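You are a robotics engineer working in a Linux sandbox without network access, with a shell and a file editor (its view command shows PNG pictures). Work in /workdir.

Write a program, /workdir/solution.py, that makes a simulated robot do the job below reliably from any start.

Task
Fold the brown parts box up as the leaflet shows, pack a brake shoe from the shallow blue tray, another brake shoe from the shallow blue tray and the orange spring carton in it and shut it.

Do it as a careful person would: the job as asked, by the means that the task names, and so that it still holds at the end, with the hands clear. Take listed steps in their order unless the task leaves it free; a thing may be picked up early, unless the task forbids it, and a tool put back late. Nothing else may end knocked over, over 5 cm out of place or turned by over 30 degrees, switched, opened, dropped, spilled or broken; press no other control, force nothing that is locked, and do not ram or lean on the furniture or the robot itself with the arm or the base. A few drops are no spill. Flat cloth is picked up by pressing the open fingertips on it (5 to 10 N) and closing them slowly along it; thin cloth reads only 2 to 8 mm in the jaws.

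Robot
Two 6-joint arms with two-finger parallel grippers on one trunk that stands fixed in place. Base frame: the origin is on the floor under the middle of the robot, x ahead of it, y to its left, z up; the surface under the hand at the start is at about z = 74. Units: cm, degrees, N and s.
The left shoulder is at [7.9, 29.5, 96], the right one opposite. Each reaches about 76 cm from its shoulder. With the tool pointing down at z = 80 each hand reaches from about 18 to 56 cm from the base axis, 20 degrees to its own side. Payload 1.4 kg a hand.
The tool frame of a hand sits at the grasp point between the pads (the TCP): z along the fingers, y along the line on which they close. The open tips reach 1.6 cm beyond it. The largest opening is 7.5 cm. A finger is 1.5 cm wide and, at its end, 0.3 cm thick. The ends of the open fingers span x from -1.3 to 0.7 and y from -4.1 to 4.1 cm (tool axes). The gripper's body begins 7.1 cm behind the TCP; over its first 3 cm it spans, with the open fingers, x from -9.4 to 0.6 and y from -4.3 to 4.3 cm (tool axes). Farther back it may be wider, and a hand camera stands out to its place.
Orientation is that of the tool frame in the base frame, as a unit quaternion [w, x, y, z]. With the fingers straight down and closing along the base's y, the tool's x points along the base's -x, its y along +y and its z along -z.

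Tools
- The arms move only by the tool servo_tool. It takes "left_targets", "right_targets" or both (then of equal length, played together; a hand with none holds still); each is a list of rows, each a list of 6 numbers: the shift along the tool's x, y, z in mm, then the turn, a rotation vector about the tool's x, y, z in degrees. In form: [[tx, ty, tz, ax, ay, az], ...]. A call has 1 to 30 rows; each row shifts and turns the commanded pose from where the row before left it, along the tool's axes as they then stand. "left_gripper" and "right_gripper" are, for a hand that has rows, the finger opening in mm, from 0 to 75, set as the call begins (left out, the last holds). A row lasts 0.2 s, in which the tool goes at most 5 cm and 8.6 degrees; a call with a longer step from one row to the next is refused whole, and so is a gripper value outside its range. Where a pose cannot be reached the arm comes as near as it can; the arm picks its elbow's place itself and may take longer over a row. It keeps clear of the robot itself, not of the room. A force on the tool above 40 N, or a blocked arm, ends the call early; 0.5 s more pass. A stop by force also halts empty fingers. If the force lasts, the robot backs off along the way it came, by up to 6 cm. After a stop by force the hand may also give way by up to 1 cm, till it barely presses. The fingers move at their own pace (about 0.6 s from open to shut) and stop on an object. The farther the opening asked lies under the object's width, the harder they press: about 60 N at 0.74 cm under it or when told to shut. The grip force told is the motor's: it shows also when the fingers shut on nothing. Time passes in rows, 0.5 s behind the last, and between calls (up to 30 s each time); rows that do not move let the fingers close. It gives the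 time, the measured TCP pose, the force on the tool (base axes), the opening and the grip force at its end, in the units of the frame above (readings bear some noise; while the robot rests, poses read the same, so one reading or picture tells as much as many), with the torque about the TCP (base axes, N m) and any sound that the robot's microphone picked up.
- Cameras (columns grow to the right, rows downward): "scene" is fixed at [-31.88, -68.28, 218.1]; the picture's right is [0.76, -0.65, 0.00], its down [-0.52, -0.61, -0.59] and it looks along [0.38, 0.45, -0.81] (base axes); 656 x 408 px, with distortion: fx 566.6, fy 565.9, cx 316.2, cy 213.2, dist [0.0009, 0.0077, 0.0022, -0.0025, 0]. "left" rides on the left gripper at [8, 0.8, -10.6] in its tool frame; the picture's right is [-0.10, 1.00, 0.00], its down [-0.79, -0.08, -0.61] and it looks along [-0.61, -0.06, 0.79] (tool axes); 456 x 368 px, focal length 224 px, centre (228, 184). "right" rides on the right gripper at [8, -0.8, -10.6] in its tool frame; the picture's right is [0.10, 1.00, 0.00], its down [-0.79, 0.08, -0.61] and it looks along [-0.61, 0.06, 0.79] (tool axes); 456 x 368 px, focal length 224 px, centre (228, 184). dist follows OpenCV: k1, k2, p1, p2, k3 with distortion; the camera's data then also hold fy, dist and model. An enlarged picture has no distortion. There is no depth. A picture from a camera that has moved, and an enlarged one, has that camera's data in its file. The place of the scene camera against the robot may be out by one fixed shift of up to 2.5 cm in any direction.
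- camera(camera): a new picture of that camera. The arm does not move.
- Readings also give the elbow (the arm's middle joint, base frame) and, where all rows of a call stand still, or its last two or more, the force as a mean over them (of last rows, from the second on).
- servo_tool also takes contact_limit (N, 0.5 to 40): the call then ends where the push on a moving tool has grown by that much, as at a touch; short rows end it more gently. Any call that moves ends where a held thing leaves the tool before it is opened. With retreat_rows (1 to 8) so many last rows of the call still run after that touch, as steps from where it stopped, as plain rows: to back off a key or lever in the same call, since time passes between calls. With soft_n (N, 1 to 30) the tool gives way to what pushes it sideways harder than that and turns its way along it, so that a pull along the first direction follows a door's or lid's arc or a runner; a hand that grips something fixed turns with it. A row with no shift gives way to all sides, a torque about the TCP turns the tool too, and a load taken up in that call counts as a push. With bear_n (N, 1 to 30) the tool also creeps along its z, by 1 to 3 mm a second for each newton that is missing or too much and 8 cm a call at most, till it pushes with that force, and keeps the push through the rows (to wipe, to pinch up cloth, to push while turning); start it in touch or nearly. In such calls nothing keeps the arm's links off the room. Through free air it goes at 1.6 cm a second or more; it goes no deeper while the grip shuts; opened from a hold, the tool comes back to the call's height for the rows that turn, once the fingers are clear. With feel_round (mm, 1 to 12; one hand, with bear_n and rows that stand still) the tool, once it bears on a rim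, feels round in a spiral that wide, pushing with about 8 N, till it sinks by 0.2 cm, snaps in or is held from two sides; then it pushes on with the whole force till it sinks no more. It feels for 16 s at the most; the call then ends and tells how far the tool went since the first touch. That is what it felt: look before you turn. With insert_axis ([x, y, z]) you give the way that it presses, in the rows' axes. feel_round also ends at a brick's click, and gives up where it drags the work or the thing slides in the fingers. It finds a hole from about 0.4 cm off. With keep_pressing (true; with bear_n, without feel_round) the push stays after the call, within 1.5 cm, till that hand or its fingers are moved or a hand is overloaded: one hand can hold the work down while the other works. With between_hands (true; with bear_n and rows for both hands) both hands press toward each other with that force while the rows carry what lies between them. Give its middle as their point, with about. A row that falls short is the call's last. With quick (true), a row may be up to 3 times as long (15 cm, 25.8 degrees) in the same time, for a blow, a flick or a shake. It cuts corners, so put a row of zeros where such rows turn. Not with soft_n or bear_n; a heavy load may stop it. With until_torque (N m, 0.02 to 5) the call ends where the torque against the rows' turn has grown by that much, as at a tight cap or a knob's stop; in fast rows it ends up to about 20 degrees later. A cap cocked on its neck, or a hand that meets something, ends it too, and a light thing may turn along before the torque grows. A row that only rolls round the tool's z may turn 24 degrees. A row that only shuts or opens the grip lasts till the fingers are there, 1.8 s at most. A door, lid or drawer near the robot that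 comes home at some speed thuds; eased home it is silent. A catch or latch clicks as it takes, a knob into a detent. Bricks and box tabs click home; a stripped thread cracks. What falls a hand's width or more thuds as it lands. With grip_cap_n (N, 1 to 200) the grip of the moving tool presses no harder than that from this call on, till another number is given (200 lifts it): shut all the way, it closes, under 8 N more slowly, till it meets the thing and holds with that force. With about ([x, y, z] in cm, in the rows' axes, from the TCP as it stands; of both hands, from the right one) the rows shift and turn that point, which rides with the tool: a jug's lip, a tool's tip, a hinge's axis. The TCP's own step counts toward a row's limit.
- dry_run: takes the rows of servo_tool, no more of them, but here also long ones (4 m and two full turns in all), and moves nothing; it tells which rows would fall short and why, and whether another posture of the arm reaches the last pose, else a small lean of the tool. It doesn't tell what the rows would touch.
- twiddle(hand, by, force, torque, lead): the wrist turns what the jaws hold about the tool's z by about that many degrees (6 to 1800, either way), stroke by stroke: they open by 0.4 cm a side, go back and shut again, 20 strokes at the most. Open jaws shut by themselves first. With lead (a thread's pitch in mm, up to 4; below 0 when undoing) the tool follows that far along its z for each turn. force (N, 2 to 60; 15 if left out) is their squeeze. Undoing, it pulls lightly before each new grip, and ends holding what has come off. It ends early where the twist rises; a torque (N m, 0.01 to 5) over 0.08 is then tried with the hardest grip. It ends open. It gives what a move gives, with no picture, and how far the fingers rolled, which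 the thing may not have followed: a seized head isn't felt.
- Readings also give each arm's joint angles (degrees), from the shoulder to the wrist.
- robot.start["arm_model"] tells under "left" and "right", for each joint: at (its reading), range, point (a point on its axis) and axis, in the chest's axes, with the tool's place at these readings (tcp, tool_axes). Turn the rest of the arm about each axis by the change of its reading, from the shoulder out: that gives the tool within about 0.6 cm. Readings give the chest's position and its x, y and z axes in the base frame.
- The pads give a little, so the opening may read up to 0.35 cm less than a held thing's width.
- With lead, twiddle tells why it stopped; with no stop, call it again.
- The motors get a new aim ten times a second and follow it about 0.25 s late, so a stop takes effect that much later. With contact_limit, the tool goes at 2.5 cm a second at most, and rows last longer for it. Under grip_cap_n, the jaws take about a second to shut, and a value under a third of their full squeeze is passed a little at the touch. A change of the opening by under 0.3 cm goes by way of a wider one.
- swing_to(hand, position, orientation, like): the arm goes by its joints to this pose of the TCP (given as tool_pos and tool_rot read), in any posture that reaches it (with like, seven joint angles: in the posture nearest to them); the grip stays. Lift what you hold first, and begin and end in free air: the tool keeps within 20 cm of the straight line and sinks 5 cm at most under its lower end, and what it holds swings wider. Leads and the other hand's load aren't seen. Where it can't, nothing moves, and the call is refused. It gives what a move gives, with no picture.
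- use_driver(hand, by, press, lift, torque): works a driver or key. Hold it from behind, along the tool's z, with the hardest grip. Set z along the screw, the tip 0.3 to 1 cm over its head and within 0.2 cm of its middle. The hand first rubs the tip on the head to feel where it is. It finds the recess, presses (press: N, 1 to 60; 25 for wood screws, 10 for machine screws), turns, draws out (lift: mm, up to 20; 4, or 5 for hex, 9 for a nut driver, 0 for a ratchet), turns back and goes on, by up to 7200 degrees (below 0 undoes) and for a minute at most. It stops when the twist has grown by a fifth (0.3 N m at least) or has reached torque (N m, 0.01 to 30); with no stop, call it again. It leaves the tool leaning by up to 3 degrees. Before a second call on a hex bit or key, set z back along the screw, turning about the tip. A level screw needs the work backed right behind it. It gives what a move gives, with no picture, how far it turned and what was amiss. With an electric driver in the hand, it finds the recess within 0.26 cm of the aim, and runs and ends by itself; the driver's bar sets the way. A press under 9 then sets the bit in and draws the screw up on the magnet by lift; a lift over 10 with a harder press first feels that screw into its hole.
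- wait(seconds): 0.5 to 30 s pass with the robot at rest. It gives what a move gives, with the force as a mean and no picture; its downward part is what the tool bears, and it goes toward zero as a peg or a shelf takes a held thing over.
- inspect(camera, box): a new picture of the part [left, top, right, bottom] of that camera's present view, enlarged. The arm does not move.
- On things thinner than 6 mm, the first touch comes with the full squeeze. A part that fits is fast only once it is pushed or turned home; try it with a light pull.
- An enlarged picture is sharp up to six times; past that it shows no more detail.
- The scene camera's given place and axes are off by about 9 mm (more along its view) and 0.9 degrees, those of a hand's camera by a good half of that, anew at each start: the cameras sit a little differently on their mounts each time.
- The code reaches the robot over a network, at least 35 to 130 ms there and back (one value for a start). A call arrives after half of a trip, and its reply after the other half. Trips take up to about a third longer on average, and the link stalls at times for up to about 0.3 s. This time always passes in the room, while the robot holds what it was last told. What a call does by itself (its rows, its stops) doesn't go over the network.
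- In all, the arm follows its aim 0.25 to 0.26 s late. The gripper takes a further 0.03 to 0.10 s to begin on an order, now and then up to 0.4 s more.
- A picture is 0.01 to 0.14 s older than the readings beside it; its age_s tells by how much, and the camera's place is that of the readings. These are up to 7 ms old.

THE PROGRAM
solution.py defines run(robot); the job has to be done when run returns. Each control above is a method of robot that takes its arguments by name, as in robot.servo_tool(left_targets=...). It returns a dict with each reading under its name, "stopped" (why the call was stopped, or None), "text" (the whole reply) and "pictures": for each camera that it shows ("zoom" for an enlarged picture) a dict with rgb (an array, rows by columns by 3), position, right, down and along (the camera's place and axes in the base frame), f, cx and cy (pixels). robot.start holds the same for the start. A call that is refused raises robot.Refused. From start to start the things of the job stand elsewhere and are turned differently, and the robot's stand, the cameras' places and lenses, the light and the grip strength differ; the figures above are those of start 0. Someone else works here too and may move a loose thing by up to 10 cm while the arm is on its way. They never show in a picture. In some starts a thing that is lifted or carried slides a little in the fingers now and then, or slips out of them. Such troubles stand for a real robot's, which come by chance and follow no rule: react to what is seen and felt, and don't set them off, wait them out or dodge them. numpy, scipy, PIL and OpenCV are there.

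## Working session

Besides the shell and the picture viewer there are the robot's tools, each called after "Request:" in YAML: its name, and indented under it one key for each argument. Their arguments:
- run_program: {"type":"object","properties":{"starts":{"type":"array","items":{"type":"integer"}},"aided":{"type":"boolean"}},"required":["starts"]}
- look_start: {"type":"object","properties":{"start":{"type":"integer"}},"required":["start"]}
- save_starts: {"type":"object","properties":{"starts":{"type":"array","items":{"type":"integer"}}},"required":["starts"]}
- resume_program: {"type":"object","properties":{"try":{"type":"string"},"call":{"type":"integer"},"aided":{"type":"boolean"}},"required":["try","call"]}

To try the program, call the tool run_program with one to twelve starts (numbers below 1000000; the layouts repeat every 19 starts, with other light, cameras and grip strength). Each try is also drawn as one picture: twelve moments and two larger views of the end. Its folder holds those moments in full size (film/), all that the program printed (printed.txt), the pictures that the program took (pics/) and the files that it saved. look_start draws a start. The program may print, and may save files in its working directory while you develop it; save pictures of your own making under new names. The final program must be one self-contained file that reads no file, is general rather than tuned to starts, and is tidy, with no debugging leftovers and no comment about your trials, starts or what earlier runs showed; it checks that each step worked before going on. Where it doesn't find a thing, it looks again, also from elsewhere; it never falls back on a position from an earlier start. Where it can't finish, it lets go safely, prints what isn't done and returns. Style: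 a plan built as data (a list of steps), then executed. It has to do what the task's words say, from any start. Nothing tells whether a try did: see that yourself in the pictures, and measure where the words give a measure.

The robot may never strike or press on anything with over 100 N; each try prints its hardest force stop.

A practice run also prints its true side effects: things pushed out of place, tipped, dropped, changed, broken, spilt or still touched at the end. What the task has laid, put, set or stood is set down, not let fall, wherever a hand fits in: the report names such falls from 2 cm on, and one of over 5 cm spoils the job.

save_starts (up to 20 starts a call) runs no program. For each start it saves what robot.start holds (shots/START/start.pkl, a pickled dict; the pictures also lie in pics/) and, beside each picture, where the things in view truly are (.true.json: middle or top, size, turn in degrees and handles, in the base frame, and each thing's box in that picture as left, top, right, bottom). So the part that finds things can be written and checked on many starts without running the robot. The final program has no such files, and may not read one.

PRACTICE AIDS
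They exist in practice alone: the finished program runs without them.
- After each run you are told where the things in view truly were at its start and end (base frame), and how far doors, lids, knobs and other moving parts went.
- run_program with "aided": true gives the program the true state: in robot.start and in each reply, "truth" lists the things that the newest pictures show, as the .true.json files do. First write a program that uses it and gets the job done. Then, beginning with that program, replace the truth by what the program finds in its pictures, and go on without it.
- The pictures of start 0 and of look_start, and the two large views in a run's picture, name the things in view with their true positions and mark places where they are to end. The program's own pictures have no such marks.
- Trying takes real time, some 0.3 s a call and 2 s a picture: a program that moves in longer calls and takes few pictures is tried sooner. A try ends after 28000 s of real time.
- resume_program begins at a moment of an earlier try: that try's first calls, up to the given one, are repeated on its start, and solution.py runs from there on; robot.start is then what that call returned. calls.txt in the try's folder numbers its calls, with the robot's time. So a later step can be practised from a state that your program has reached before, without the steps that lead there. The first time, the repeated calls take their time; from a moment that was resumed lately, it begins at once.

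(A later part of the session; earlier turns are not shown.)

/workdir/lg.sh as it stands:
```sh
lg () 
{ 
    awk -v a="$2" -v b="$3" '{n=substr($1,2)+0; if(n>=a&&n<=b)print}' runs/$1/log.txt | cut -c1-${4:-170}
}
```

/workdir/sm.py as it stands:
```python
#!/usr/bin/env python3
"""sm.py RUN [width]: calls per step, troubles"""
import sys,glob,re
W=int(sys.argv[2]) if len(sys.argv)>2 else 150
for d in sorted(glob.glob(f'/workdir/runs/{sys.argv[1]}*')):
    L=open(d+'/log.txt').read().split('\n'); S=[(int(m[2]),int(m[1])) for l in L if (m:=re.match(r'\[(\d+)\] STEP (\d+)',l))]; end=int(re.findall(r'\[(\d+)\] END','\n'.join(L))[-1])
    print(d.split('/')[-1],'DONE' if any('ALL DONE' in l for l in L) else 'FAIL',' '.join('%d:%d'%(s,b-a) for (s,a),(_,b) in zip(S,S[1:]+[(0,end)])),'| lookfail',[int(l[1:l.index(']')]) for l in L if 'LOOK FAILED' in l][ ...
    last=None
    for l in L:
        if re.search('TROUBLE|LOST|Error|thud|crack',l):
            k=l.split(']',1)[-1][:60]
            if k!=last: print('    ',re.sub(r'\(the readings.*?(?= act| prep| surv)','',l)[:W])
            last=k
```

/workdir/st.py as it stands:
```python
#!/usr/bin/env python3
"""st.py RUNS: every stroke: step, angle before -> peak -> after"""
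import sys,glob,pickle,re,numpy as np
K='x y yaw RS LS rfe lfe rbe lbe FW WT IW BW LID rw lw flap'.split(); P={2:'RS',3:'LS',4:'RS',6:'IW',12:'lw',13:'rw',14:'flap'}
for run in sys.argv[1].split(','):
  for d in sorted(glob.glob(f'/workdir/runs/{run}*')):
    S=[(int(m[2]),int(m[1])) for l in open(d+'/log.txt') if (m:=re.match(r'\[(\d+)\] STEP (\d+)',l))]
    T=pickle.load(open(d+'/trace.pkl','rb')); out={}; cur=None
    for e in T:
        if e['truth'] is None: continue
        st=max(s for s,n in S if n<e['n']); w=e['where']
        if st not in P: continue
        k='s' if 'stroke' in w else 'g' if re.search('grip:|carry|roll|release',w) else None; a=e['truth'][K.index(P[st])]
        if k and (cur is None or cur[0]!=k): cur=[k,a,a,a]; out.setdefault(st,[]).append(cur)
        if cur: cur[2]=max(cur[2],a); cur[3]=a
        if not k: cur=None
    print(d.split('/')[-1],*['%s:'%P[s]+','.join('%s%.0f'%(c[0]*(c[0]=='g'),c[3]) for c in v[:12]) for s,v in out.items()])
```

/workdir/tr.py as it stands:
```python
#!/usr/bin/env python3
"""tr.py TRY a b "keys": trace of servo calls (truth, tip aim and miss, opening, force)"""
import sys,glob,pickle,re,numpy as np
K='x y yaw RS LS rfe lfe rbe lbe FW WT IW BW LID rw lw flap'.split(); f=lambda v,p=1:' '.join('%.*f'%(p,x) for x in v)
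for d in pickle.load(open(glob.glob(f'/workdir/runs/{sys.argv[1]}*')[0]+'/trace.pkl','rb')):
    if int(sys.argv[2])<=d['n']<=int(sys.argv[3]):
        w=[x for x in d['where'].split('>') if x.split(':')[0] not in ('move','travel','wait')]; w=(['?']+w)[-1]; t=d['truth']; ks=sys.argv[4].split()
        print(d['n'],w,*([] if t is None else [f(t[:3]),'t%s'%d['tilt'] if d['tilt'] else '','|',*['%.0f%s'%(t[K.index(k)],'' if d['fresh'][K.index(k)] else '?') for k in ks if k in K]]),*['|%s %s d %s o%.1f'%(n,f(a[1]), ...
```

```bash
cd /workdir && cp -r s s_094; ./tr.py 094_start92 531 570 "BW LID flap" | cut -c1-105; echo; ./tr.py 094_start91 535 560 "BW LID flap" | grep '|R' | cut -c1-105
```

```text
532 go_over_lid:1342 34.9 14.5 -2.3  | 36 0? 51 |L 0.0 37.9 16.9 d -0.1 0.1 -0.1 o0.0
533 go_behind_lid:1350 34.9 14.5 -2.3  | 36 0 51 |L 1.0 26.7 9.9 d -0.1 0.1 -0.1 o0.0
534 lower:1431 34.9 14.6 -2.2  | 36? 0 51 |R 0.0 -9.5 3.5 d -0.1 -0.1 0.0 o0.0
535 lower:1432 34.9 14.5 -2.5  | 87 6 52 |L 1.0 9.2 15.3 d -0.2 -0.2 -0.1 o0.0
536 lower:1435 34.9 14.5 -2.5  | 90 67 52 |L 1.0 -2.0 10.4 d -0.4 0.5 -0.7 o0.0
537 tuck:1442 34.9 14.5 -2.5  | 90 67 52 |R 0.0 -13.5 14.5 d -0.1 -0.0 -0.1 o0.0
538 tuck:1443 34.9 14.5 -2.5  | 90 67 53 |R -0.0 -8.7 10.9 d -0.0 -0.0 0.0 o3.4
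539 tuck:1444 34.9 14.5 -2.5  | 90 70 55 |R -0.0 -8.7 10.5 d -0.1 -0.1 -0.2 o3.4
540 tuck:1445 34.9 14.5 -2.5  | 90 70 55 |L 0.0 11.5 3.0 d -0.1 0.0 -0.1 o7.0
541 tuck:1446 34.9 14.5 -2.5  | 90 70 55 |L -0.0 9.9 3.0 d -0.2 0.2 -0.1 o7.0
542 tuck:1447 34.9 14.5 -2.5  | 90 70 55 |L 0.0 9.8 3.0 d -0.2 -0.2 -0.0 o7.0
543 tuck:1448 34.9 14.5 -2.5  | 90 71 64 |R -0.0 -8.3 9.7 d -0.1 -0.3 -0.2 o3.4
544 tuck:1450 34.9 14.5 -2.5  | 90 71 64 |L 0.0 9.8 3.0 d -0.3 -0.2 -0.0 o7.0
545 tuck:1451 34.9 14.5 -2.5  | 89 72 85 |R -0.0 -7.6 9.0 d -0.1 -0.5 -0.3 o3.4
546 tuck:1450 34.9 14.5 -2.5  | 89 72 85 |L 0.0 9.8 3.0 d -0.2 -0.2 -0.0 o7.0
547 tuck:1451 34.9 14.5 -2.5  | 89 72 87 |R -0.0 -7.6 9.0 d -0.1 -0.4 -0.3 o3.4
548 tuck:1450 34.9 14.6 -2.5  | 89 72 87 |L 0.0 9.8 3.0 d -0.2 -0.2 -0.0 o7.0
549 tuck:1451 34.9 14.6 -2.5  | 89 72 88 |R -0.0 -7.6 9.0 d -0.1 -0.3 -0.3 o3.4
550 tuck:1454 34.9 14.6 -2.5  | 86 79 90 |R -0.0 -8.1 5.3 d -0.0 0.3 1.9 o3.4
551 tuck:1455 34.9 14.6 -2.2  | 86 80 90 |L 0.0 9.8 3.0 d -0.2 0.2 -0.0 o7.0
552 tuck:1456 34.9 14.6 -2.2  | 86 80 90 |R -0.0 -8.1 5.3 d 0.1 0.1 1.3 o3.4
553 tuck:1457 34.9 14.6 -2.2  | 86 80 90 |L -0.0 10.2 3.0 d -0.1 0.1 -0.0 o7.0
554 press:1461 35.0 14.7 -2.2  | 86 80 90 |R -0.0 -5.5 7.7 d 0.2 0.6 1.1 o3.4
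555 press:1462 35.0 14.7 -2.2  | 86 80 89 |R -0.0 -5.5 7.7 d 0.3 0.8 1.1 o5.5
556 press:1463 35.0 14.7 -2.2  | 86 80 89 |R -0.0 -5.8 5.4 d 0.8 2.2 3.0 o5.4
557 press:1464 35.0 14.7 -2.2  | 86 80 89 |R -0.0 -5.8 5.4 d 0.8 2.2 3.0 o5.4
558 press:1465 35.0 14.8 -2.2  | 86 80 90 |R 4.0 -3.5 12.8 d -3.3 0.1 -4.2 o5.4
559 press:1465 35.0 14.6 -2.7  | 86 80 89 |R 4.0 -3.5 12.8 d -0.1 -0.2 -0.3 o5.4
560 press:1467 35.0 14.6 -2.7  | 86 80 89 |L -0.0 16.0 16.0 d -0.1 0.1 -0.0 o7.0
561 recover:349 35.0 14.6 -2.7  | 86 80 89 |R 4.0 -3.5 12.8 d -0.1 -0.2 1.9 o5.4
562 resync:330 35.0 14.6 -2.7  | 86 80 89
563 watch:836 35.0 14.6 -2.5  | 86 80 89 |R -1.9 -27.7 20.0 d -0.2 0.0 -0.1 o7.5
564 press:1469 35.0 14.6 -2.5  | 86 80 89
567 go_over_lid:1342 35.0 14.6 -2.6  | 86? 80 89 |L -0.0 -9.0 10.9 d 0.1 0.1 0.1 o0.0
568 go_behind_lid:1350 35.0 14.6 -2.6  | 86? 80 89 |L 1.0 -4.6 10.8 d 0.0 0.1 -0.1 o0.0
569 lower:1431 35.0 14.6 -2.6  | 86? 80 89 |R -0.0 -9.5 3.5 d 0.1 -0.1 0.1 o0.0
570 lower:1432 35.0 14.7 -2.5  | 86 80 89 |L 1.0 -0.6 7.4 d 0.5 -0.1 0.6 o0.0

535 lower:1431 33.8 15.6 -1.4  | 36? 0 52 |R 0.0 -9.5 3.5 d 0.3 0.1 -0.0 o0.0
538 tuck:1442 33.8 15.6 -1.5  | 90 67 52 |R 0.0 -13.5 14.5 d 0.1 0.2 0.1 o0.0
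539 tuck:1443 33.8 15.6 -1.5  | 90 67 52 |R 0.0 -8.6 10.8 d 0.1 0.1 0.1 o3.4
540 tuck:1444 33.8 15.6 -1.5  | 90 69 53 |R -0.0 -8.6 10.4 d 0.0 0.1 0.0 o3.4
544 tuck:1448 33.8 15.6 -1.6  | 90 70 65 |R 0.0 -8.3 9.7 d 0.0 -0.1 -0.1 o3.4
546 tuck:1451 33.8 15.6 -1.6  | 90 72 84 |R 0.0 -7.6 9.0 d 0.0 -0.4 -0.4 o3.4
548 tuck:1451 33.8 15.6 -1.5  | 90 72 86 |R 0.0 -7.6 9.0 d 0.0 -0.3 -0.4 o3.4
550 tuck:1451 33.8 15.6 -1.5  | 90 72 89 |R 0.0 -7.6 9.0 d 0.0 -0.2 -0.4 o3.4
552 tuck:1451 33.8 15.6 -1.5  | 90 72 92 |R 0.0 -7.6 9.0 d 0.1 -0.1 -0.3 o3.4
553 tuck:1454 33.8 15.7 -1.3  | 88 82 93 |R 0.0 -8.1 5.3 d 0.0 0.2 0.4 o3.4
555 tuck:1456 33.8 15.6 -1.5  | 88 82 93 |R 0.0 -8.1 5.3 d 0.0 0.1 0.1 o3.4
557 press:1461 33.8 15.5 -1.6  | 87 86 91 |R -0.0 -5.5 7.7 d -0.2 -0.1 -0.6 o3.4
558 press:1462 33.8 15.5 -1.6  | 87 87 91 |R -0.0 -5.5 7.7 d -0.3 -0.0 -0.7 o5.4
559 press:1463 33.8 15.4 -1.9  | 88 94 84 |R 0.0 -5.7 5.4 d -0.6 -0.7 -0.7 o5.4
560 press:1464 33.8 15.4 -1.8  | 88 95 84 |R 0.0 -5.7 5.4 d -0.7 -0.6 -0.7 o5.5
```

```bash
cd /workdir; wc -l s/*.py; cat s/f_two.py
```

```text
  155 s/a_geom.py
  198 s/b_arm.py
  169 s/c_box.py
  275 s/d_eye.py
  338 s/e_job.py
  335 s/f_two.py
  229 s/g_pack.py
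   63 s/p_plan.py
   95 s/z_dev.py
 1857 total


# ---------------------------------------------------------------- folding with both hands

class Ear(Step):
    """One hand holds the blank down; the other grips an ear from above and turns it in."""
    at, peak, tilt, gape = (38, 23, 0), 148, 0, 3.5

    def done(self):
        return self.box[self.panel] >= 73

    def aim(self, angle, height, down=0, side=86):
        u, v = np.sign(PANELS[self.panel].crease)
        standing = rot(Y, u * (90 - side))
        along, up = standing @ (-u * sin(angle), v * cos(angle), 0), standing @ UP
        point = np.array([u * 9.65, v * 8.83, CARD / 2]) + up * height + along * self.radius
        return self.box.aim(point, along * sin(self.tilt) - up * cos(self.tilt), along * u, force=-down * UP)

    def hold(self):
        if self.hand == 'left' and not self.right.pinning:
            self.left.travel(self.box.aim((0, 5, 12), -UP, -X), grip=7.5)
            self.bench.look(self.left)
            self.bench.hold(self.right, (-7.3, -14.2), (0.3, 0.78, -1), 7)
        if self.hand == 'right':
            self.bench.lift_off(self.right, 4 * UP)
            self.right.travel(self.box.aim((-5, -28, 12), -UP, -X), grip=7.5)
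            self.bench.look()
            self.bench.hold(self.left, (0, 3.5), (0, -sin(35), -cos(35)), 12, grip=7.5)

    def act(self):
        self.hold()
        arm, aim = getattr(self.bench, self.hand), self.aim
        for _ in range(4):
            self.tilt = 0
            start = angle = self.box[self.panel]
            while start < 60 and arm.room(aim(start, 2.5), aim(start, 5), grip=self.gape) < 5:
                start += 2
            whole = start - angle < 15
            top = self.peak if whole else 2 * start + 22
            rooms = {}
            for self.tilt in range(-12, 17, 2):
                rooms[self.tilt] = arm.room(*[aim(turn, height) for turn in np.linspace(start, top, 3) for height in (2, 7.5)],
                                            grip=self.gape)
            self.tilt = max(rooms, key=lambda tilt: min(rooms[tilt], 5) - abs(tilt) / 20)
            grasp = aim(angle, 2.5, side=self.box[PANELS[self.panel].parent])._replace(axes=aim(start, 2.5).axes)
            arm.move(grip=self.gape + (start - angle) / 20)
            arm.travel(grasp, height=7.5)
            if not whole:
                arm.move(grip=0, cap=20, rest=4)
            arm.move(grip=0, rest=1)
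            end = max(start, top * (0.58 if whole else 0.5))
            self.box.expect(self.panel, end, max(10, (end - angle) / 2))
            self.box.doubt(POSE, 1.5)
            self.box.doubt(['yaw'], 5)
            arm.move(*[aim(turn, 2.5, 2) for turn in np.linspace(start, top, 12)], rest=1)
            self.wait(8 if whole else 0.5)
            arm.move(*[aim(turn, 2.5) for turn in np.linspace(top, end, 6)[1:]])
            arm.move(aim(end, 2.8), aim(end, 7.5), grip=2, pace=1.5)
            arm.move(aim(end, 11), grip=7.5, rest=1)
            self.bench.look(arm)
            if self.done() or self.misplaced():
                return


class FrontWall(Step):
    """Rolls the front wall over the ears and presses its tabs into the slots."""
    at = (38, 23, 0)
    PINCH = -3 * X
    PINCHED = {'front wall': 90, 'wall top': 58.5, 'inner wall': 121.5}
    SPRUNG_BACK = {'front wall': 52, 'wall top': 35, 'inner wall': 70}
    LOCKED = {'front wall': 89.5, 'wall top': 84, 'inner wall': 96.5,
              'left side': 89.5, 'right side': 89.5, 'left front ear': 89.5, 'right front ear': 89.5}

    def done(self):
        return self.box['front wall'] > 84 and self.box['wall top'] + self.box['inner wall'] > 160

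    def bend(self):
        return self.box['wall top'] + self.box['inner wall']

    def aim(self, wall, bend, tilt, push=0, finger=0):
        """A fingertip on the outside of the inner wall, which is folded by `bend` against the front wall."""
        def along(angle):
            return np.array([0, -cos(angle), sin(angle)])

        inward = along(wall + bend + 90)
        point = (0, -9.15, CARD / 2) + 5.11 * along(wall) + 0.67 * along(wall + min(12, bend / 2)) + 2.9 * along(wall + bend)
        point, at = (point + 0.7 * along(wall + bend) + self.PINCH, (0.4, finger, 1.6)) if finger else (point, TIP)
        return self.box.aim(point - inward * CARD / 2, (0.42 * bool(finger), sin(tilt), -cos(tilt)), -X, at, inward * push)

    def act(self):
        self.bench.lift_off(self.left, 2 * UP)
        self.bench.hover(self.right, lambda: self.box.aim((0, -22, 9), (0, sin(20), -cos(20)), -X - Y), grip=7.5)
        self.bench.hold(self.left, (0, 3.5), (0, -sin(30), -cos(30)), 16, grip=7.5)
        if self.box['front wall'] < 25:
            self.lift()
        else:
            self.right.travel(self.aim(self.box['front wall'] - 14, min(self.bend(), 80), 40, finger=2.35), height=11, grip=4.5)
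        self.roll_over()
        self.pinch()
        self.seat()
        if self.done():
            self.box.lock(self.LOCKED)

    def lift(self):
        """Slides the shut fingers under the inner wall and raises the front wall with it."""
        arm, bend = self.right, self.bend() + 2
        low = [self.box.aim((0, v, w), (0, sin(48), -cos(48)), -X) for v, w in ((-22, 1.5), (-21, 0.55), (-18.5, 0.55))]
        arm.travel(low[0], grip=0)
        arm.move(*low[1:], pace=0.8)
        self.box.expect('front wall', 44, 20)
        self.box.doubt(['inner wall', 'left front ear', 'right front ear'], 6)
        arm.move(*[self.aim(wall, bend + 5 + wall / 5, 50, 3 + (wall > 30)) for wall in (5, *range(15, 91, 15))], pace=1.1)
        if arm.present(arm.aim).point[2] < arm.aim.point[2] - 0.8:
            self.box.expect('front wall', 10, 20)
            raise Trouble('the front wall slid off the fingers')
        arm.move(self.aim(70, bend + 12, 50, 2), self.aim(45, bend, 50), self.aim(25, bend, 50), pace=1.5)

    def roll_over(self):
        """Pushes the inner wall over and down with the leading one of the open fingers."""
        arm, wall, bend = self.right, self.box['front wall'], min(self.bend() + 2, 80)
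        aim = functools.partial(self.aim, finger=2.35)
        arm.move(aim(wall - 14, bend, 40))
        arm.move(grip=4.5)
        self.box.expect('inner wall', 60, 20)
        arm.move(aim(wall, bend, 40), aim((wall + 92) / 2, min(bend + 10, 85), 35, 2.5), aim(92, min(bend + 20, 90), 30, 4),
                 aim(92, np.clip(bend + 20, 65, 90), 25, 7), pace=1)
        arm.move(aim(92, 90, 20, 9), pace=1)
        arm.move(aim(92, 120, 12).pushing(-10 * UP), pace=1)

    def pinch(self):
        """Squeezes the two walls together, first at their top and then low down."""
        def astride(inward, height, down=0):
            return self.box.aim(self.PINCH + (0, inward - 9.15, height), (0.65, 0, -1), -X, (0.4, 0, 1.6), -down * UP)

        arm = self.right
        arm.move(grip=0, rest=2)
        height = self.box.local(arm.present().point)[2]
        self.box.expect_all(self.SPRUNG_BACK, 15)
        if arm.opening < 0.5:
            raise Trouble('the front wall is not between the fingers')
        arm.move(astride(arm.opening / 2 - 0.15, height), pace=1)
        arm.move(astride(0.7, height), grip=2.6, rest=1)
        arm.move(astride(1.1, 1.3, 6), pace=1)
        arm.move(astride(0.35, 1.3), pace=1)
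        arm.move(grip=0, rest=2)
        self.wait(5)

    def seat(self):
        """The left hand presses on the wall's top while the right one works the tabs over the slots."""
        def on_top(height, push=0):
            return self.box.aim((6, across, height), (0, -0.25, -1), Y - X, force=-push * UP)

        left, right, across, landed = self.left, self.right, -8.65, False
        self.bench.lift_off(left, UP)
        left.move(grip=0.7)
        left.move(left.aim.shifted(self.box.way((2, 0, 2))), on_top(8).shifted(self.box.way((-3, 12, 0))), on_top(7.5), rest=1)
        self.box.expect_all(self.PINCHED, 2)
        with contextlib.suppress(Trouble):
            self.bench.look(left)
        self.box.expect_all(self.SPRUNG_BACK, 15)
        right.heard = ''
        for push, opening in ((18, 2.0), (26, 2.0), (26, 3.6), (26, 3.6), (26, 3.6), (29, 3.6), (29, 3.6)):
            if not landed:
                left.move(on_top(6.3), pace=0.5)
                left.move(on_top(5.7, 3), pace=0.12)
            left.move(on_top(5.5, push), pace=0.5, rest=2)
            _, now, height = self.box.local(left.present(left.aim).point)
            landed = height > 4.8
            if not landed:
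                aside = self.box.way(Y) * (now - across)
                across -= 0.3 * np.sign(now - across)
                left.move(left.aim.shifted(aside), on_top(7.5).shifted(aside), on_top(7.5), pace=1)
                continue
            right.move(grip=opening, rest=1)
            if 'click' in right.heard:
                self.box.expect_all(self.LOCKED, 3)
                break
            right.move(grip=0, cap=20, rest=2)
        right.move(grip=3.6)
        self.bench.lift_off(left, 3 * UP)
        right.move(right.aim.shifted(UP * 7))
        right.move(right.aim.shifted(self.box.way((0, -12, 3))))
        left.travel(self.box.aim((0, 8, 14), -UP, -X), grip=7.5)
        self.bench.watch()
        self.bench.look()


def on_lid(wall, lid, along, flap=0, beyond=0):
    """A point on the outside of the lid, or `beyond` its end on the flap, and the way into the card there."""
    def way(angle):
        return np.array([0, cos(angle), sin(angle)])

    inward = way(wall + lid + flap + 90)
    point = (0, 9.15, CARD / 2) + 5.11 * way(wall) + along * way(wall + lid) + beyond * way(wall + lid + flap)
    return point - inward * CARD / 2, inward


def behind_lid(box, wall, lid, along, tilt, push=0):
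    point, inward = on_lid(wall, lid, along)
    return box.aim(point + X, (1.3 * sin(tilt) ** 2, -0.9 * sin(tilt), -cos(tilt)), (-1, 0, -0.4), (0.55, 0, 1.6), inward * push)


def go_over_lid(arm, box):
    """Takes the hand back and up, to beyond the end of the raised lid."""
    beyond = on_lid(box['back wall'], box['lid'], 24)[0] + 5 * Y
    back = max(0, beyond[1] - 3 - box.local(arm.aim.point)[1])
    arm.move(box.aim(beyond, (0.5, -0.3, -1), -X), via=[arm.aim.shifted(box.way((0, back, 1)))], grip=0)


def go_behind_lid(arm, box):
    """Takes the shut hand over the raised lid and down behind it."""
    go_over_lid(arm, box)
    goal = behind_lid(box, box['back wall'], box['lid'] - 8, 15, 64)
    back = max(2, box.way(Y) @ (arm.aim.point - goal.point) - 3)
    arm.move(goal.shifted(box.way((0, back, 2))), goal)


class RaiseLid(Crack):
    """Lifts the lid and back wall by the flap while the right hand holds the box, and breaks in the lid's crease."""

    def done(self):
        return self.finished and self.box['back wall'] > 25

    def act(self):
        if self.box['back wall'] < 12:
            self.lift()
        else:
            self.hold()
        left, aim = self.left, functools.partial(behind_lid, self.box)
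        go_behind_lid(left, self.box)
        left.move(aim(self.box['back wall'], 0, 15, 64), aim(70, 0, 15, 64, 1), aim(90, 0, 15, 64, 1.5), pace=1.5)
        self.box.expect_all({'back wall': 38, 'lid': 3}, 6)
        left.move(aim(90, 14, 15, 57, 2.5), pace=1.2)
        left.move(aim(90, 3, 15, 60), aim(70, 3, 15, 64), aim(40, 3, 15, 66), pace=2)
        go_over_lid(left, self.box)
        self.bench.lift_off(self.right, self.box.way((2, -6, 11)))
        self.finished = True
        self.bench.watch()
        self.bench.look()

    def hold(self):
        self.bench.hold(self.right, (0, 1), (0.3, sin(34), -cos(34)), 10, -X)

    def lift(self):
        def flap(wall, push=0.0):
            tilt = max(0, wall - 38)
            point, inward = on_lid(wall, 0, 17.32, 90 + tilt - wall, self.held_at)
            return self.box.aim(point + inward * CARD / 2 + self.along, self.lean + (0, sin(tilt), -cos(tilt)), -X,
                                force=push * on_lid(wall, 0, 0)[1])

        self.lean = ZERO
        super().act()
        if self.box[self.panel] < 43:
            self.grip()
            self.release()
            self.hover()
        self.lean = 0.35 * X
        self.grip()
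        self.carry(self.place, nearer=8)
        self.box.expect(self.panel, 90, 3)
        self.bench.look(self.right)
        self.box.expect(self.panel, 51, 6)
        self.hold()
        self.box.expect('back wall', 32, 15)
        self.left.move(flap(10, 1.5), flap(20, 1.5), pace=1.2)
        self.left.move(*[flap(wall, 1.2) for wall in range(30, 91, 10)], pace=2)
        self.wait(4)
        self.left.move(*[flap(wall) for wall in range(80, 49, -10)], pace=2)
        self.left.move(grip=3)
        self.left.move(self.left.aim.shifted(UP * 5))


class Shut(Step):
    """The left hand pushes the lid over; the right one steers the flap inside the front wall and presses the lid home."""

    def done(self):
        return self.box['back wall'] > 82 and self.box['back wall'] + self.box['lid'] > 176

    def backstop(self, v, height, push=0.0):
        return self.box.aim((0, v, height), (0, -sin(35), -cos(35)), Y, force=-push * Y)

    def on_flap(self, lid, flap, beyond, force=ZERO):
        return self.box.aim(on_lid(90, lid, 17.32, flap, beyond)[0], (0.3, sin(45), -cos(45)), -X, (0.5, -1.7, 1.6), force)

    def on_top(self, lid, finger, push=0.0):
        return self.box.aim(on_lid(90, lid, 14.9)[0], (0.3, sin(24), -cos(24)), -X, (0.5, finger, 1.6), -push * UP)

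    def act(self):
        self.lower()
        self.tuck()
        self.press()

    def lower(self):
        aim = functools.partial(behind_lid, self.box)
        go_behind_lid(self.left, self.box)
        self.right.travel(*[self.box.aim((0, v, 3.5), (0.3, sin(55), -cos(55)), -X) for v in (-11, -9.5)], grip=0)
        self.left.move(aim(self.box['back wall'], self.box['lid'], 14, 62), aim(90, self.box['lid'], 10, 56, 1.5), pace=1.5)
        self.box.expect('back wall', 52, 8)
        self.box.expect('lid', 35, 15)
        self.left.move(*[aim(90, lid, 9 + lid / 20, 64 - lid / 2, 2.5) for lid in (30, 46, 58, 66)], pace=1)

    def tuck(self):
        def behind(arm):
            return self.box.way(Y) @ (arm.aim.point - arm.present(arm.aim).point)

        left, right, flap = self.left, self.right, self.box['lid flap']
        right.move(*[right.aim.shifted(self.box.way((0, -4, rise))) for rise in (1, 11)])
        right.move(self.on_flap(67, flap - 30, 3.2), self.on_flap(67, flap, 2.2), pace=1.5, grip=3.4)
        right.move(self.on_flap(68, flap + 4, 2.2, (0, 0.6, -1)))
        left.move(left.aim.shifted(3 * UP), self.backstop(11.5, 10), self.backstop(11.5, 3), grip=7)
        left.move(self.backstop(9.9, 3), pace=1)
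        left.move(self.backstop(9.85, 3, 1.5))
        right.move(self.on_flap(69, 78, 2.2, (0, 1.5, -0.7)), pace=0.6)
        for push in np.arange(2.5, 8, 0.6):
            left.move(self.backstop(9.85, 3, push - 0.7))
            right.move(self.on_flap(70, 102, 2.2, (0, push, -0.3 - 0.22 * push)), pace=0.6)
            if behind(right) - behind(left) < 0.2:
                break
        right.move(self.on_flap(76, 102, 2.6, (0, push, -2)), self.on_flap(81, 100, 2.7, (0, push, -3)), pace=0.5)
        left.move(self.backstop(9.85, 3, push / 2))
        right.move(right.aim.pushing(-3 * UP), pace=1)
        left.move(self.backstop(10.2, 3))

    def press(self):
        left, right = self.left, self.right
        right.move(self.on_top(81, 1.7, 3), pace=1)
        right.move(self.on_top(81, 2.7, 3), grip=5.4)
        right.move(self.on_top(90, 2.7, 4), pace=0.4)
        right.move(self.on_top(90, 2.7, 10))
        right.move(self.on_top(90, 2.7), self.on_top(80, 2.7), self.on_top(60, 2.7).shifted(4 * X))
        self.box.expect_all({'back wall': 88, 'lid': 93, 'lid flap': 86}, 6)
        left.move(self.backstop(12, 3), self.backstop(16, 16))
        self.bench.watch()
        self.wait(5)
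        self.bench.look()
```

```bash
cd /workdir; cat s/g_pack.py; cat s/p_plan.py
```

```text
# ---------------------------------------------------------------- packing

class Part:
    """A kind of thing to pack. Its pose is x, y and yaw of where it is gripped; the jaws close along its own y."""
    CELL, FLOOR, HEIGHT = 0.2, 0.4, 2.0

    def __init__(self):
        points = np.argwhere(self.drawn(self.outline))[:, ::-1] - 45
        points = points[~(points % 2).any(axis=1)] * self.CELL
        self.body = np.vstack([self.outline, points])
        self.jaws = np.array([(x, side * (self.width / 2 + 0.5)) for x in (-1.3, 0, 1.3) for side in (1, -1)])

    @staticmethod
    def placed(points, pose):
        return points @ rot(UP, pose[2])[:2, :2].T + pose[:2]

    def drawn(self, outline):
        return cv2.fillPoly(np.zeros((91, 91), np.float32), [np.int32((outline / self.CELL + 45) * 16)], 1, shift=4)

    def likeness(self, marks, yaw, foot):
        """How well each third of the part stands out from what is around it, if its foot shows `foot` from its top."""
        layers = [self.drawn(self.placed(self.outline, (*foot * share, yaw))) for share in np.linspace(0, 1, 5)]
        whole = np.max(layers, axis=0)
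        inside, around = whole if self.marked_sides else layers[0], cv2.dilate(whole, np.ones((9, 9))) - whole
        thirds = np.digitize((np.indices(whole.shape).T - 45) @ (cos(yaw), sin(yaw)) * self.CELL, (-2.2, 2.2))
        stencils = [inside * third / inside[third].sum() - around * third / around[third].sum()
                    for third in (thirds == index for index in range(3))]
        scores = [cv2.matchTemplate(marks, stencil, cv2.TM_CCORR) for stencil in stencils]
        return (np.mean(scores, axis=0) + np.min(scores, axis=0)) / 2

    def locate(self, view, middle, radius, taken, by_tray=False):
        """The pose of the best match within `radius` of `middle` and off the points `taken`, or None."""
        pose, yaws = np.array([*middle[:2], 0.0]), np.arange(0, 360, 12)
        for _ in range(3):
            steps = np.arange(-radius - 9, radius + 9.1, self.CELL)
            grid = np.stack(np.meshgrid(pose[0] + steps, pose[1] + steps, TABLE + self.FLOOR + self.HEIGHT), -1)[:, :, 0]
            *colours, free = [sample(picture, view.project(grid)) for picture in (*view.colours, view.free)]
            marks = np.float32(self.marks(np.maximum(colours, 1), free > 0.99))
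            if by_tray:
                blue = cv2.erode(np.float32(colours[2] > 1.35 * colours[0]) * free, np.ones((5, 5)))
                marks *= cv2.dilate(blue, np.ones((121, 121)))
            for point in taken:
                cv2.circle(marks, np.int32((point - grid[0, 0, :2]) / self.CELL).tolist(), 2, 0, -1)
            foot = (view.position[:2] - pose[:2]) * self.HEIGHT / (view.position[2] - TABLE)
            score, (column, row), yaw = max(cv2.minMaxLoc(self.likeness(marks, yaw, foot))[1::2] + (yaw,) for yaw in yaws)
            pose = np.array([*grid[row + 45, column + 45, :2], yaw])
            radius, yaws = 2, yaw + np.arange(-12, 13, 2)
        return pose if score > self.least else None


class Shoe(Part):
    """A half ring of light metal, gripped across the middle of its arc."""
    name, width, squeeze, gap, least, marked_sides = 'brake shoe', 1.9, 40, 0.8, 0.6, False
    outline = np.array([(4.7 * cos(angle), 4.8 * sin(angle) - 4.0) for angle in range(0, 181, 6)]
                       + [(3.1 * cos(angle), 3.1 * sin(angle) - 4.0) for angle in range(180, -1, -6)])

    @staticmethod
    def marks(colours, free):
        light, tint = np.log(colours.min(axis=0)), np.abs(np.log(colours[0] / colours[2]))
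        around = cv2.morphologyEx(np.where(free, light, 9), cv2.MORPH_OPEN, np.ones((13, 13)))
        return np.clip((light - around - 0.1) / 0.25, 0, 1) * np.clip((0.45 - tint) / 0.15, 0, 1) * free


class Carton(Part):
    """An orange block with a white band."""
    name, width, squeeze, gap, least, marked_sides = 'spring carton', 4.0, 20, 1.4, 0.45, True
    outline = np.array([(3.75, 2), (-3.75, 2), (-3.75, -2), (3.75, -2)])

    @staticmethod
    def marks(colours, free):
        red, green, blue = colours
        hue = (green - blue) / np.maximum(red - blue, 1)
        orange = np.clip((0.19 - np.abs(hue - 0.29)) / 0.05, 0, 1) * np.clip((0.92 - blue / red) / 0.06, 0, 1) * free
        brightest = cv2.dilate(cv2.erode(orange * red, np.ones((3, 3))), np.ones((21, 21)))
        return np.maximum(orange, (colours.min(axis=0) > 0.72 * brightest) & (brightest > 90) & free)


class Pack(Step):
    """The right hand finds a part, picks it up and sets it down in a free place in the box."""
    LOOKOUTS = [(30, -17, -0.2), (36, -15, 0.1), (46, -12, 0.45), (30, -3, -0.2), (36, -3, 0.1), (32, -31, 0)]  # x, y, lean
    PITCHES = range(0, 33, 4)
    ROOM = np.array([(-8.3, -5.8), (8.3, 7.5)])  # the floor that is used
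    LIMITS = np.array([(-8.9, -7.7), (8.9, 9.2)])  # the floor that the lid's wings and flap leave free
    astray = None  # where the part was last felt or seen, if it did not get to its slot

    def act(self):
        for _ in range(5):
            pose = self.find()
            pick, pitch, slot = self.plan(pose)
            self.astray = pick.point
            if self.pick_up(pick, pose) and self.bring(pick, pitch, slot) and self.check(pitch, slot):
                return

    def packed(self):
        return np.vstack([np.zeros((0, 2)), *self.bench.packed])

    def taken(self):
        return self.part.placed(self.packed(), self.box.values)

    def find(self):
        """Looks from one place after another: where the part has strayed to, if it has, and then by the tray."""
        lookouts = [Aim(np.array([x, y, TABLE + 19]), axes_from(lean * X - UP, -X)) for x, y, lean in self.LOOKOUTS]
        searches = [(aim, aim.point - 4 * aim.axes[:, 0], 22, True) for aim in 2 * lookouts]
        if self.astray is not None:
            lookouts = sorted(lookouts + [self.over((0, -2), 11, 24)], key=lambda aim: np.linalg.norm((aim.point - self.astray)[:2]))
            searches = [(aim, self.astray, 12, False) for aim in lookouts[:3]] + searches
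        for aim, middle, radius, by_tray in searches:
            self.right.travel(aim, grip=7.5)
            pose = self.approach(self.part.locate(View(self.right), middle, radius, self.taken(), by_tray))
            if pose is not None:
                return pose
        raise Trouble(f'no {self.part.name} is to be seen')

    def approach(self, pose):
        """Goes over a part and looks again, till it has stayed where it was; gives its pose, or None."""
        for _ in range(5):
            if pose is None:
                break
            self.right.travel(self.plan(pose)[0].shifted(6 * UP), grip=7.5)
            before, pose = pose, self.part.locate(View(self.right), pose, 3, self.taken())
            if pose is not None and np.linalg.norm((pose - before)[:2]) < 1.5:
                return pose
        return None

    def aim(self, pose, height, pitch, sway=0):
        """The jaws astride a part, with the hand leaning by `pitch` along it and by `sway` across it."""
        axes = rot(UP, pose[2]) @ rot(X, sway) @ axes_from((-sin(pitch), 0, -cos(pitch)), X)
        lowest = 0.75 * sin(pitch) + (self.part.width / 2 + 0.5) * abs(sin(sway))
        return Aim(np.array([*pose[:2], TABLE + height + lowest]) + axes[:, 2] * (0.6, 0.6, 0), axes)

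    def over(self, spot, height, pitch):
        return self.aim((*self.box.place((*spot[:2], 0))[:2], self.box['yaw'] - 90), height, pitch)

    def free_slot(self, yaw):
        """The place in the box that keeps a gap to what is packed and leaves the most room for the rest."""
        part, packed = self.part, self.packed()

        def merit(slot):
            body = part.placed(part.body, slot)
            if np.any(body < self.ROOM[0]) or np.any(body > self.ROOM[1]) or abs(slot[0]) + part.width / 2 > 7.2:
                return -np.inf
            gap = tree.query(np.vstack([body, part.placed(part.jaws, slot)]))[0].min()
            return 50 * min(gap, part.gap) + (body[:, 0].mean() - slot[0]) * slot[0] - 0.25 * slot[1]

        tree = spatial.KDTree(packed)
        return max(itertools.product(np.arange(-6.2, 6.3, 0.2), np.arange(-2.5, 3.6, 0.5), [yaw]), key=merit)

    def plan(self, pose):
        """The grasp that brings the part to its slot most nearly level; gives it, the hand's pitch there and the slot."""
        choices = []
        for flip in (0, 180):
            slot = self.free_slot(flip - 90)
            least = next((pitch for pitch in self.PITCHES if self.right.room(*[self.over(slot, up, pitch) for up in (0, 7.5)]) > 5), 36)
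            choices += [(abs(sway) + max(least - pitch, 0) + pitch / 5, flip, pitch, sway, max(least, pitch), slot)
                        for sway in range(-28, 29, 4) for pitch in self.PITCHES]
        for _, flip, pitch, sway, last_pitch, slot in sorted(choices):
            pick = self.aim(pose + (0, 0, flip), self.part.FLOOR + 0.3, pitch, sway)
            if self.right.room(pick, pick.shifted(6 * UP), grip=self.part.width + 2.8) > 3:
                self.droop = 4 * sin(last_pitch - pitch)
                return pick, last_pitch, slot
        raise Trouble(f'the {self.part.name} lies out of reach')

    def holding(self):
        return abs(self.right.opening - self.part.width) < 0.9

    def pick_up(self, pick, pose):
        arm, part = self.right, self.part
        arm.move(grip=part.width + 2.8)
        arm.travel(pick.shifted(3 * UP), height=0)
        arm.move(pick.shifted(0.8 * UP), pace=1)
        arm.move(pick, pace=0.25, rest=1)
        arm.move(grip=0, cap=part.squeeze, rest=3)
        if not self.holding():
            arm.move(grip=part.width + 2.8)
            arm.move(pick.shifted(6 * UP))
            return False
        solid = [(*point, TABLE + up) for point in part.placed(part.outline, pose) for up in (0, part.FLOOR + part.HEIGHT)]
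        arm.load = [(solid - pick.about(ZERO)) @ pick.axes]
        return True

    def set_down(self, aim):
        arm = self.right
        arm.move(aim.shifted(1.2 * UP), pace=1.2)
        arm.move(aim.shifted(-0.2 * UP).pushing(-2 * UP), pace=0.2, rest=1)
        arm.load = []
        arm.move(grip=arm.opening + 0.9, rest=1)
        arm.move(aim.shifted(0.5 * UP), aim.shifted(2.5 * UP), pace=0.6)
        arm.move(aim.shifted(7 * UP))

    def bring(self, pick, pitch, slot):
        """Carries the part low over the table, over the front wall and down into the box; False if it slips out."""
        arm = self.right
        try:
            if np.abs(self.box.local(pick.point)[:2]).max() > 18:
                arm.travel(self.over((slot[0], -17), 4, pitch), height=4)
            arm.travel(self.over((slot[0], -13), 7.5, pitch), height=7.5)
            self.bench.look(arm)
            arm.move(self.over(slot, 7.5, pitch))
            self.set_down(self.over(slot, CARD + 0.3 + self.droop, pitch))
        except Trouble:
            self.astray = arm.present().point
            if not self.holding():
                return False
            if arm.load:
                self.astray = pick.point
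                arm.travel(pick.shifted(2 * UP), height=7.5)
                self.set_down(pick)
            raise
        finally:
            arm.load = []
        return True

    def check(self, pitch, slot):
        """Takes the part as packed, unless it is seen to lie in the lid's way."""
        part, packed, others = self.part, self.bench.packed, self.taken()
        packed.append(part.placed(part.body, slot))
        self.finished = True
        self.right.move(self.over((slot[0], slot[1] - 1), 9, pitch), grip=7.5, rest=1)
        self.bench.look(self.right)
        pose = part.locate(View(self.right), self.box.place((*slot[:2], 0)), 3, others)
        if pose is not None:
            self.astray = np.array([*pose[:2], TABLE])
            packed[-1] = part.placed(part.body, (*self.box.local(self.astray)[:2], pose[2] - self.box['yaw']))
            if np.any(packed[-1] < self.LIMITS[0]) or np.any(packed[-1] > self.LIMITS[1]):
                packed.pop()
                self.finished = False
        return self.finished


# ---------------------------------------------------------------- the plan

PLAN = [
    ('find the box', FindBox, {}),
    ('calibrate the left arm', Calibrate, dict(hand='left', over=8, middle=6, camera=-X, turned=0)),
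    ('draw the box clear of the robot', Fetch,
     dict(panel='right side', along=ZERO, camera=Y, place=(38.5, 22, 0))),
    ('fold up the left side', FoldUp,
     dict(panel='left side', along=ZERO, camera=Y, moment=0.85, slide=14, place=(38, 22, 0), leave=(36, 22, 0))),
    ('fold up the right side', FoldUp,
     dict(panel='right side', along=-4 * Y, camera=Y, moment=0.85, slide=2, place=(34, 20, 10), leave=(38, 23, 0))),
    ('calibrate the right arm', Calibrate, dict(hand='right', over=-16.5, middle=-11, camera=-Y, turned=45)),
    ('break in the inner wall', Crack, dict(panel='inner wall', along=ZERO, camera=-X, least=13, dwell=0.5)),
    ('turn in the right back ear', Ear, dict(panel='right back ear', hand='left', radius=4.6)),
    ('turn in the left back ear', Ear, dict(panel='left back ear', hand='left', radius=3.2, gape=2.8)),
    ('turn in the right front ear', Ear, dict(panel='right front ear', hand='left', radius=4.6)),
    ('turn in the left front ear', Ear, dict(panel='left front ear', hand='right', radius=4.2)),
    ('roll the front wall over and lock its tabs', FrontWall, {}),
    ('fold up the left wing', FoldUp,
     dict(panel='left lid wing', along=Y, camera=-Y, peak=156, moment=0.5, slide=14,
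          at=(38.5, 20, 0), place=(38, 20, 0), leave=(35, 20, 0))),
    ('fold up the right wing', FoldUp,
     dict(panel='right lid wing', along=Y, camera=-Y, peak=156, moment=0.5, slide=2, place=(34, 20, -8), leave=(36, 19, 0))),
    ('break in the flap', Crack, dict(panel='lid flap', along=-3 * X, camera=-X, at=(36, 19, 0))),
    ('raise the back wall and lid', RaiseLid, dict(panel='lid flap', along=ZERO, camera=-X, place=(33.8, 14, -3))),
    ('pack a brake shoe', Pack, dict(part=Shoe())),
    ('pack another brake shoe', Pack, dict(part=Shoe())),
    ('pack the spring carton', Pack, dict(part=Carton())),
    ('shut the lid', Shut, {}),
]
ATTEMPTS = 4


def carry_out(bench, what, step):
    troubled = False
    for _ in range(ATTEMPTS):
        try:
            if troubled:
                bench.survey()
            troubled = False
            if not step.done():
                step.prepare()
                step.act()
            if step.done():
                return True
        except (Trouble, bench.robot.Refused) as trouble:
            print(f'{what}: {trouble}')
            bench.let_go()
            bench.box.doubts = np.minimum(2.5 * bench.box.doubts, 40)
            troubled = bench.found_x is not None
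    return False


def run(robot):
    bench = Bench(robot)
    for index, (what, kind, settings) in enumerate(PLAN):
        if not carry_out(bench, what, kind(bench, **settings)):
            bench.let_go()
            print('Not done: ' + '; '.join(step[0] for step in PLAN[index:]))
            return
    print('The box is folded, packed and shut.')
```

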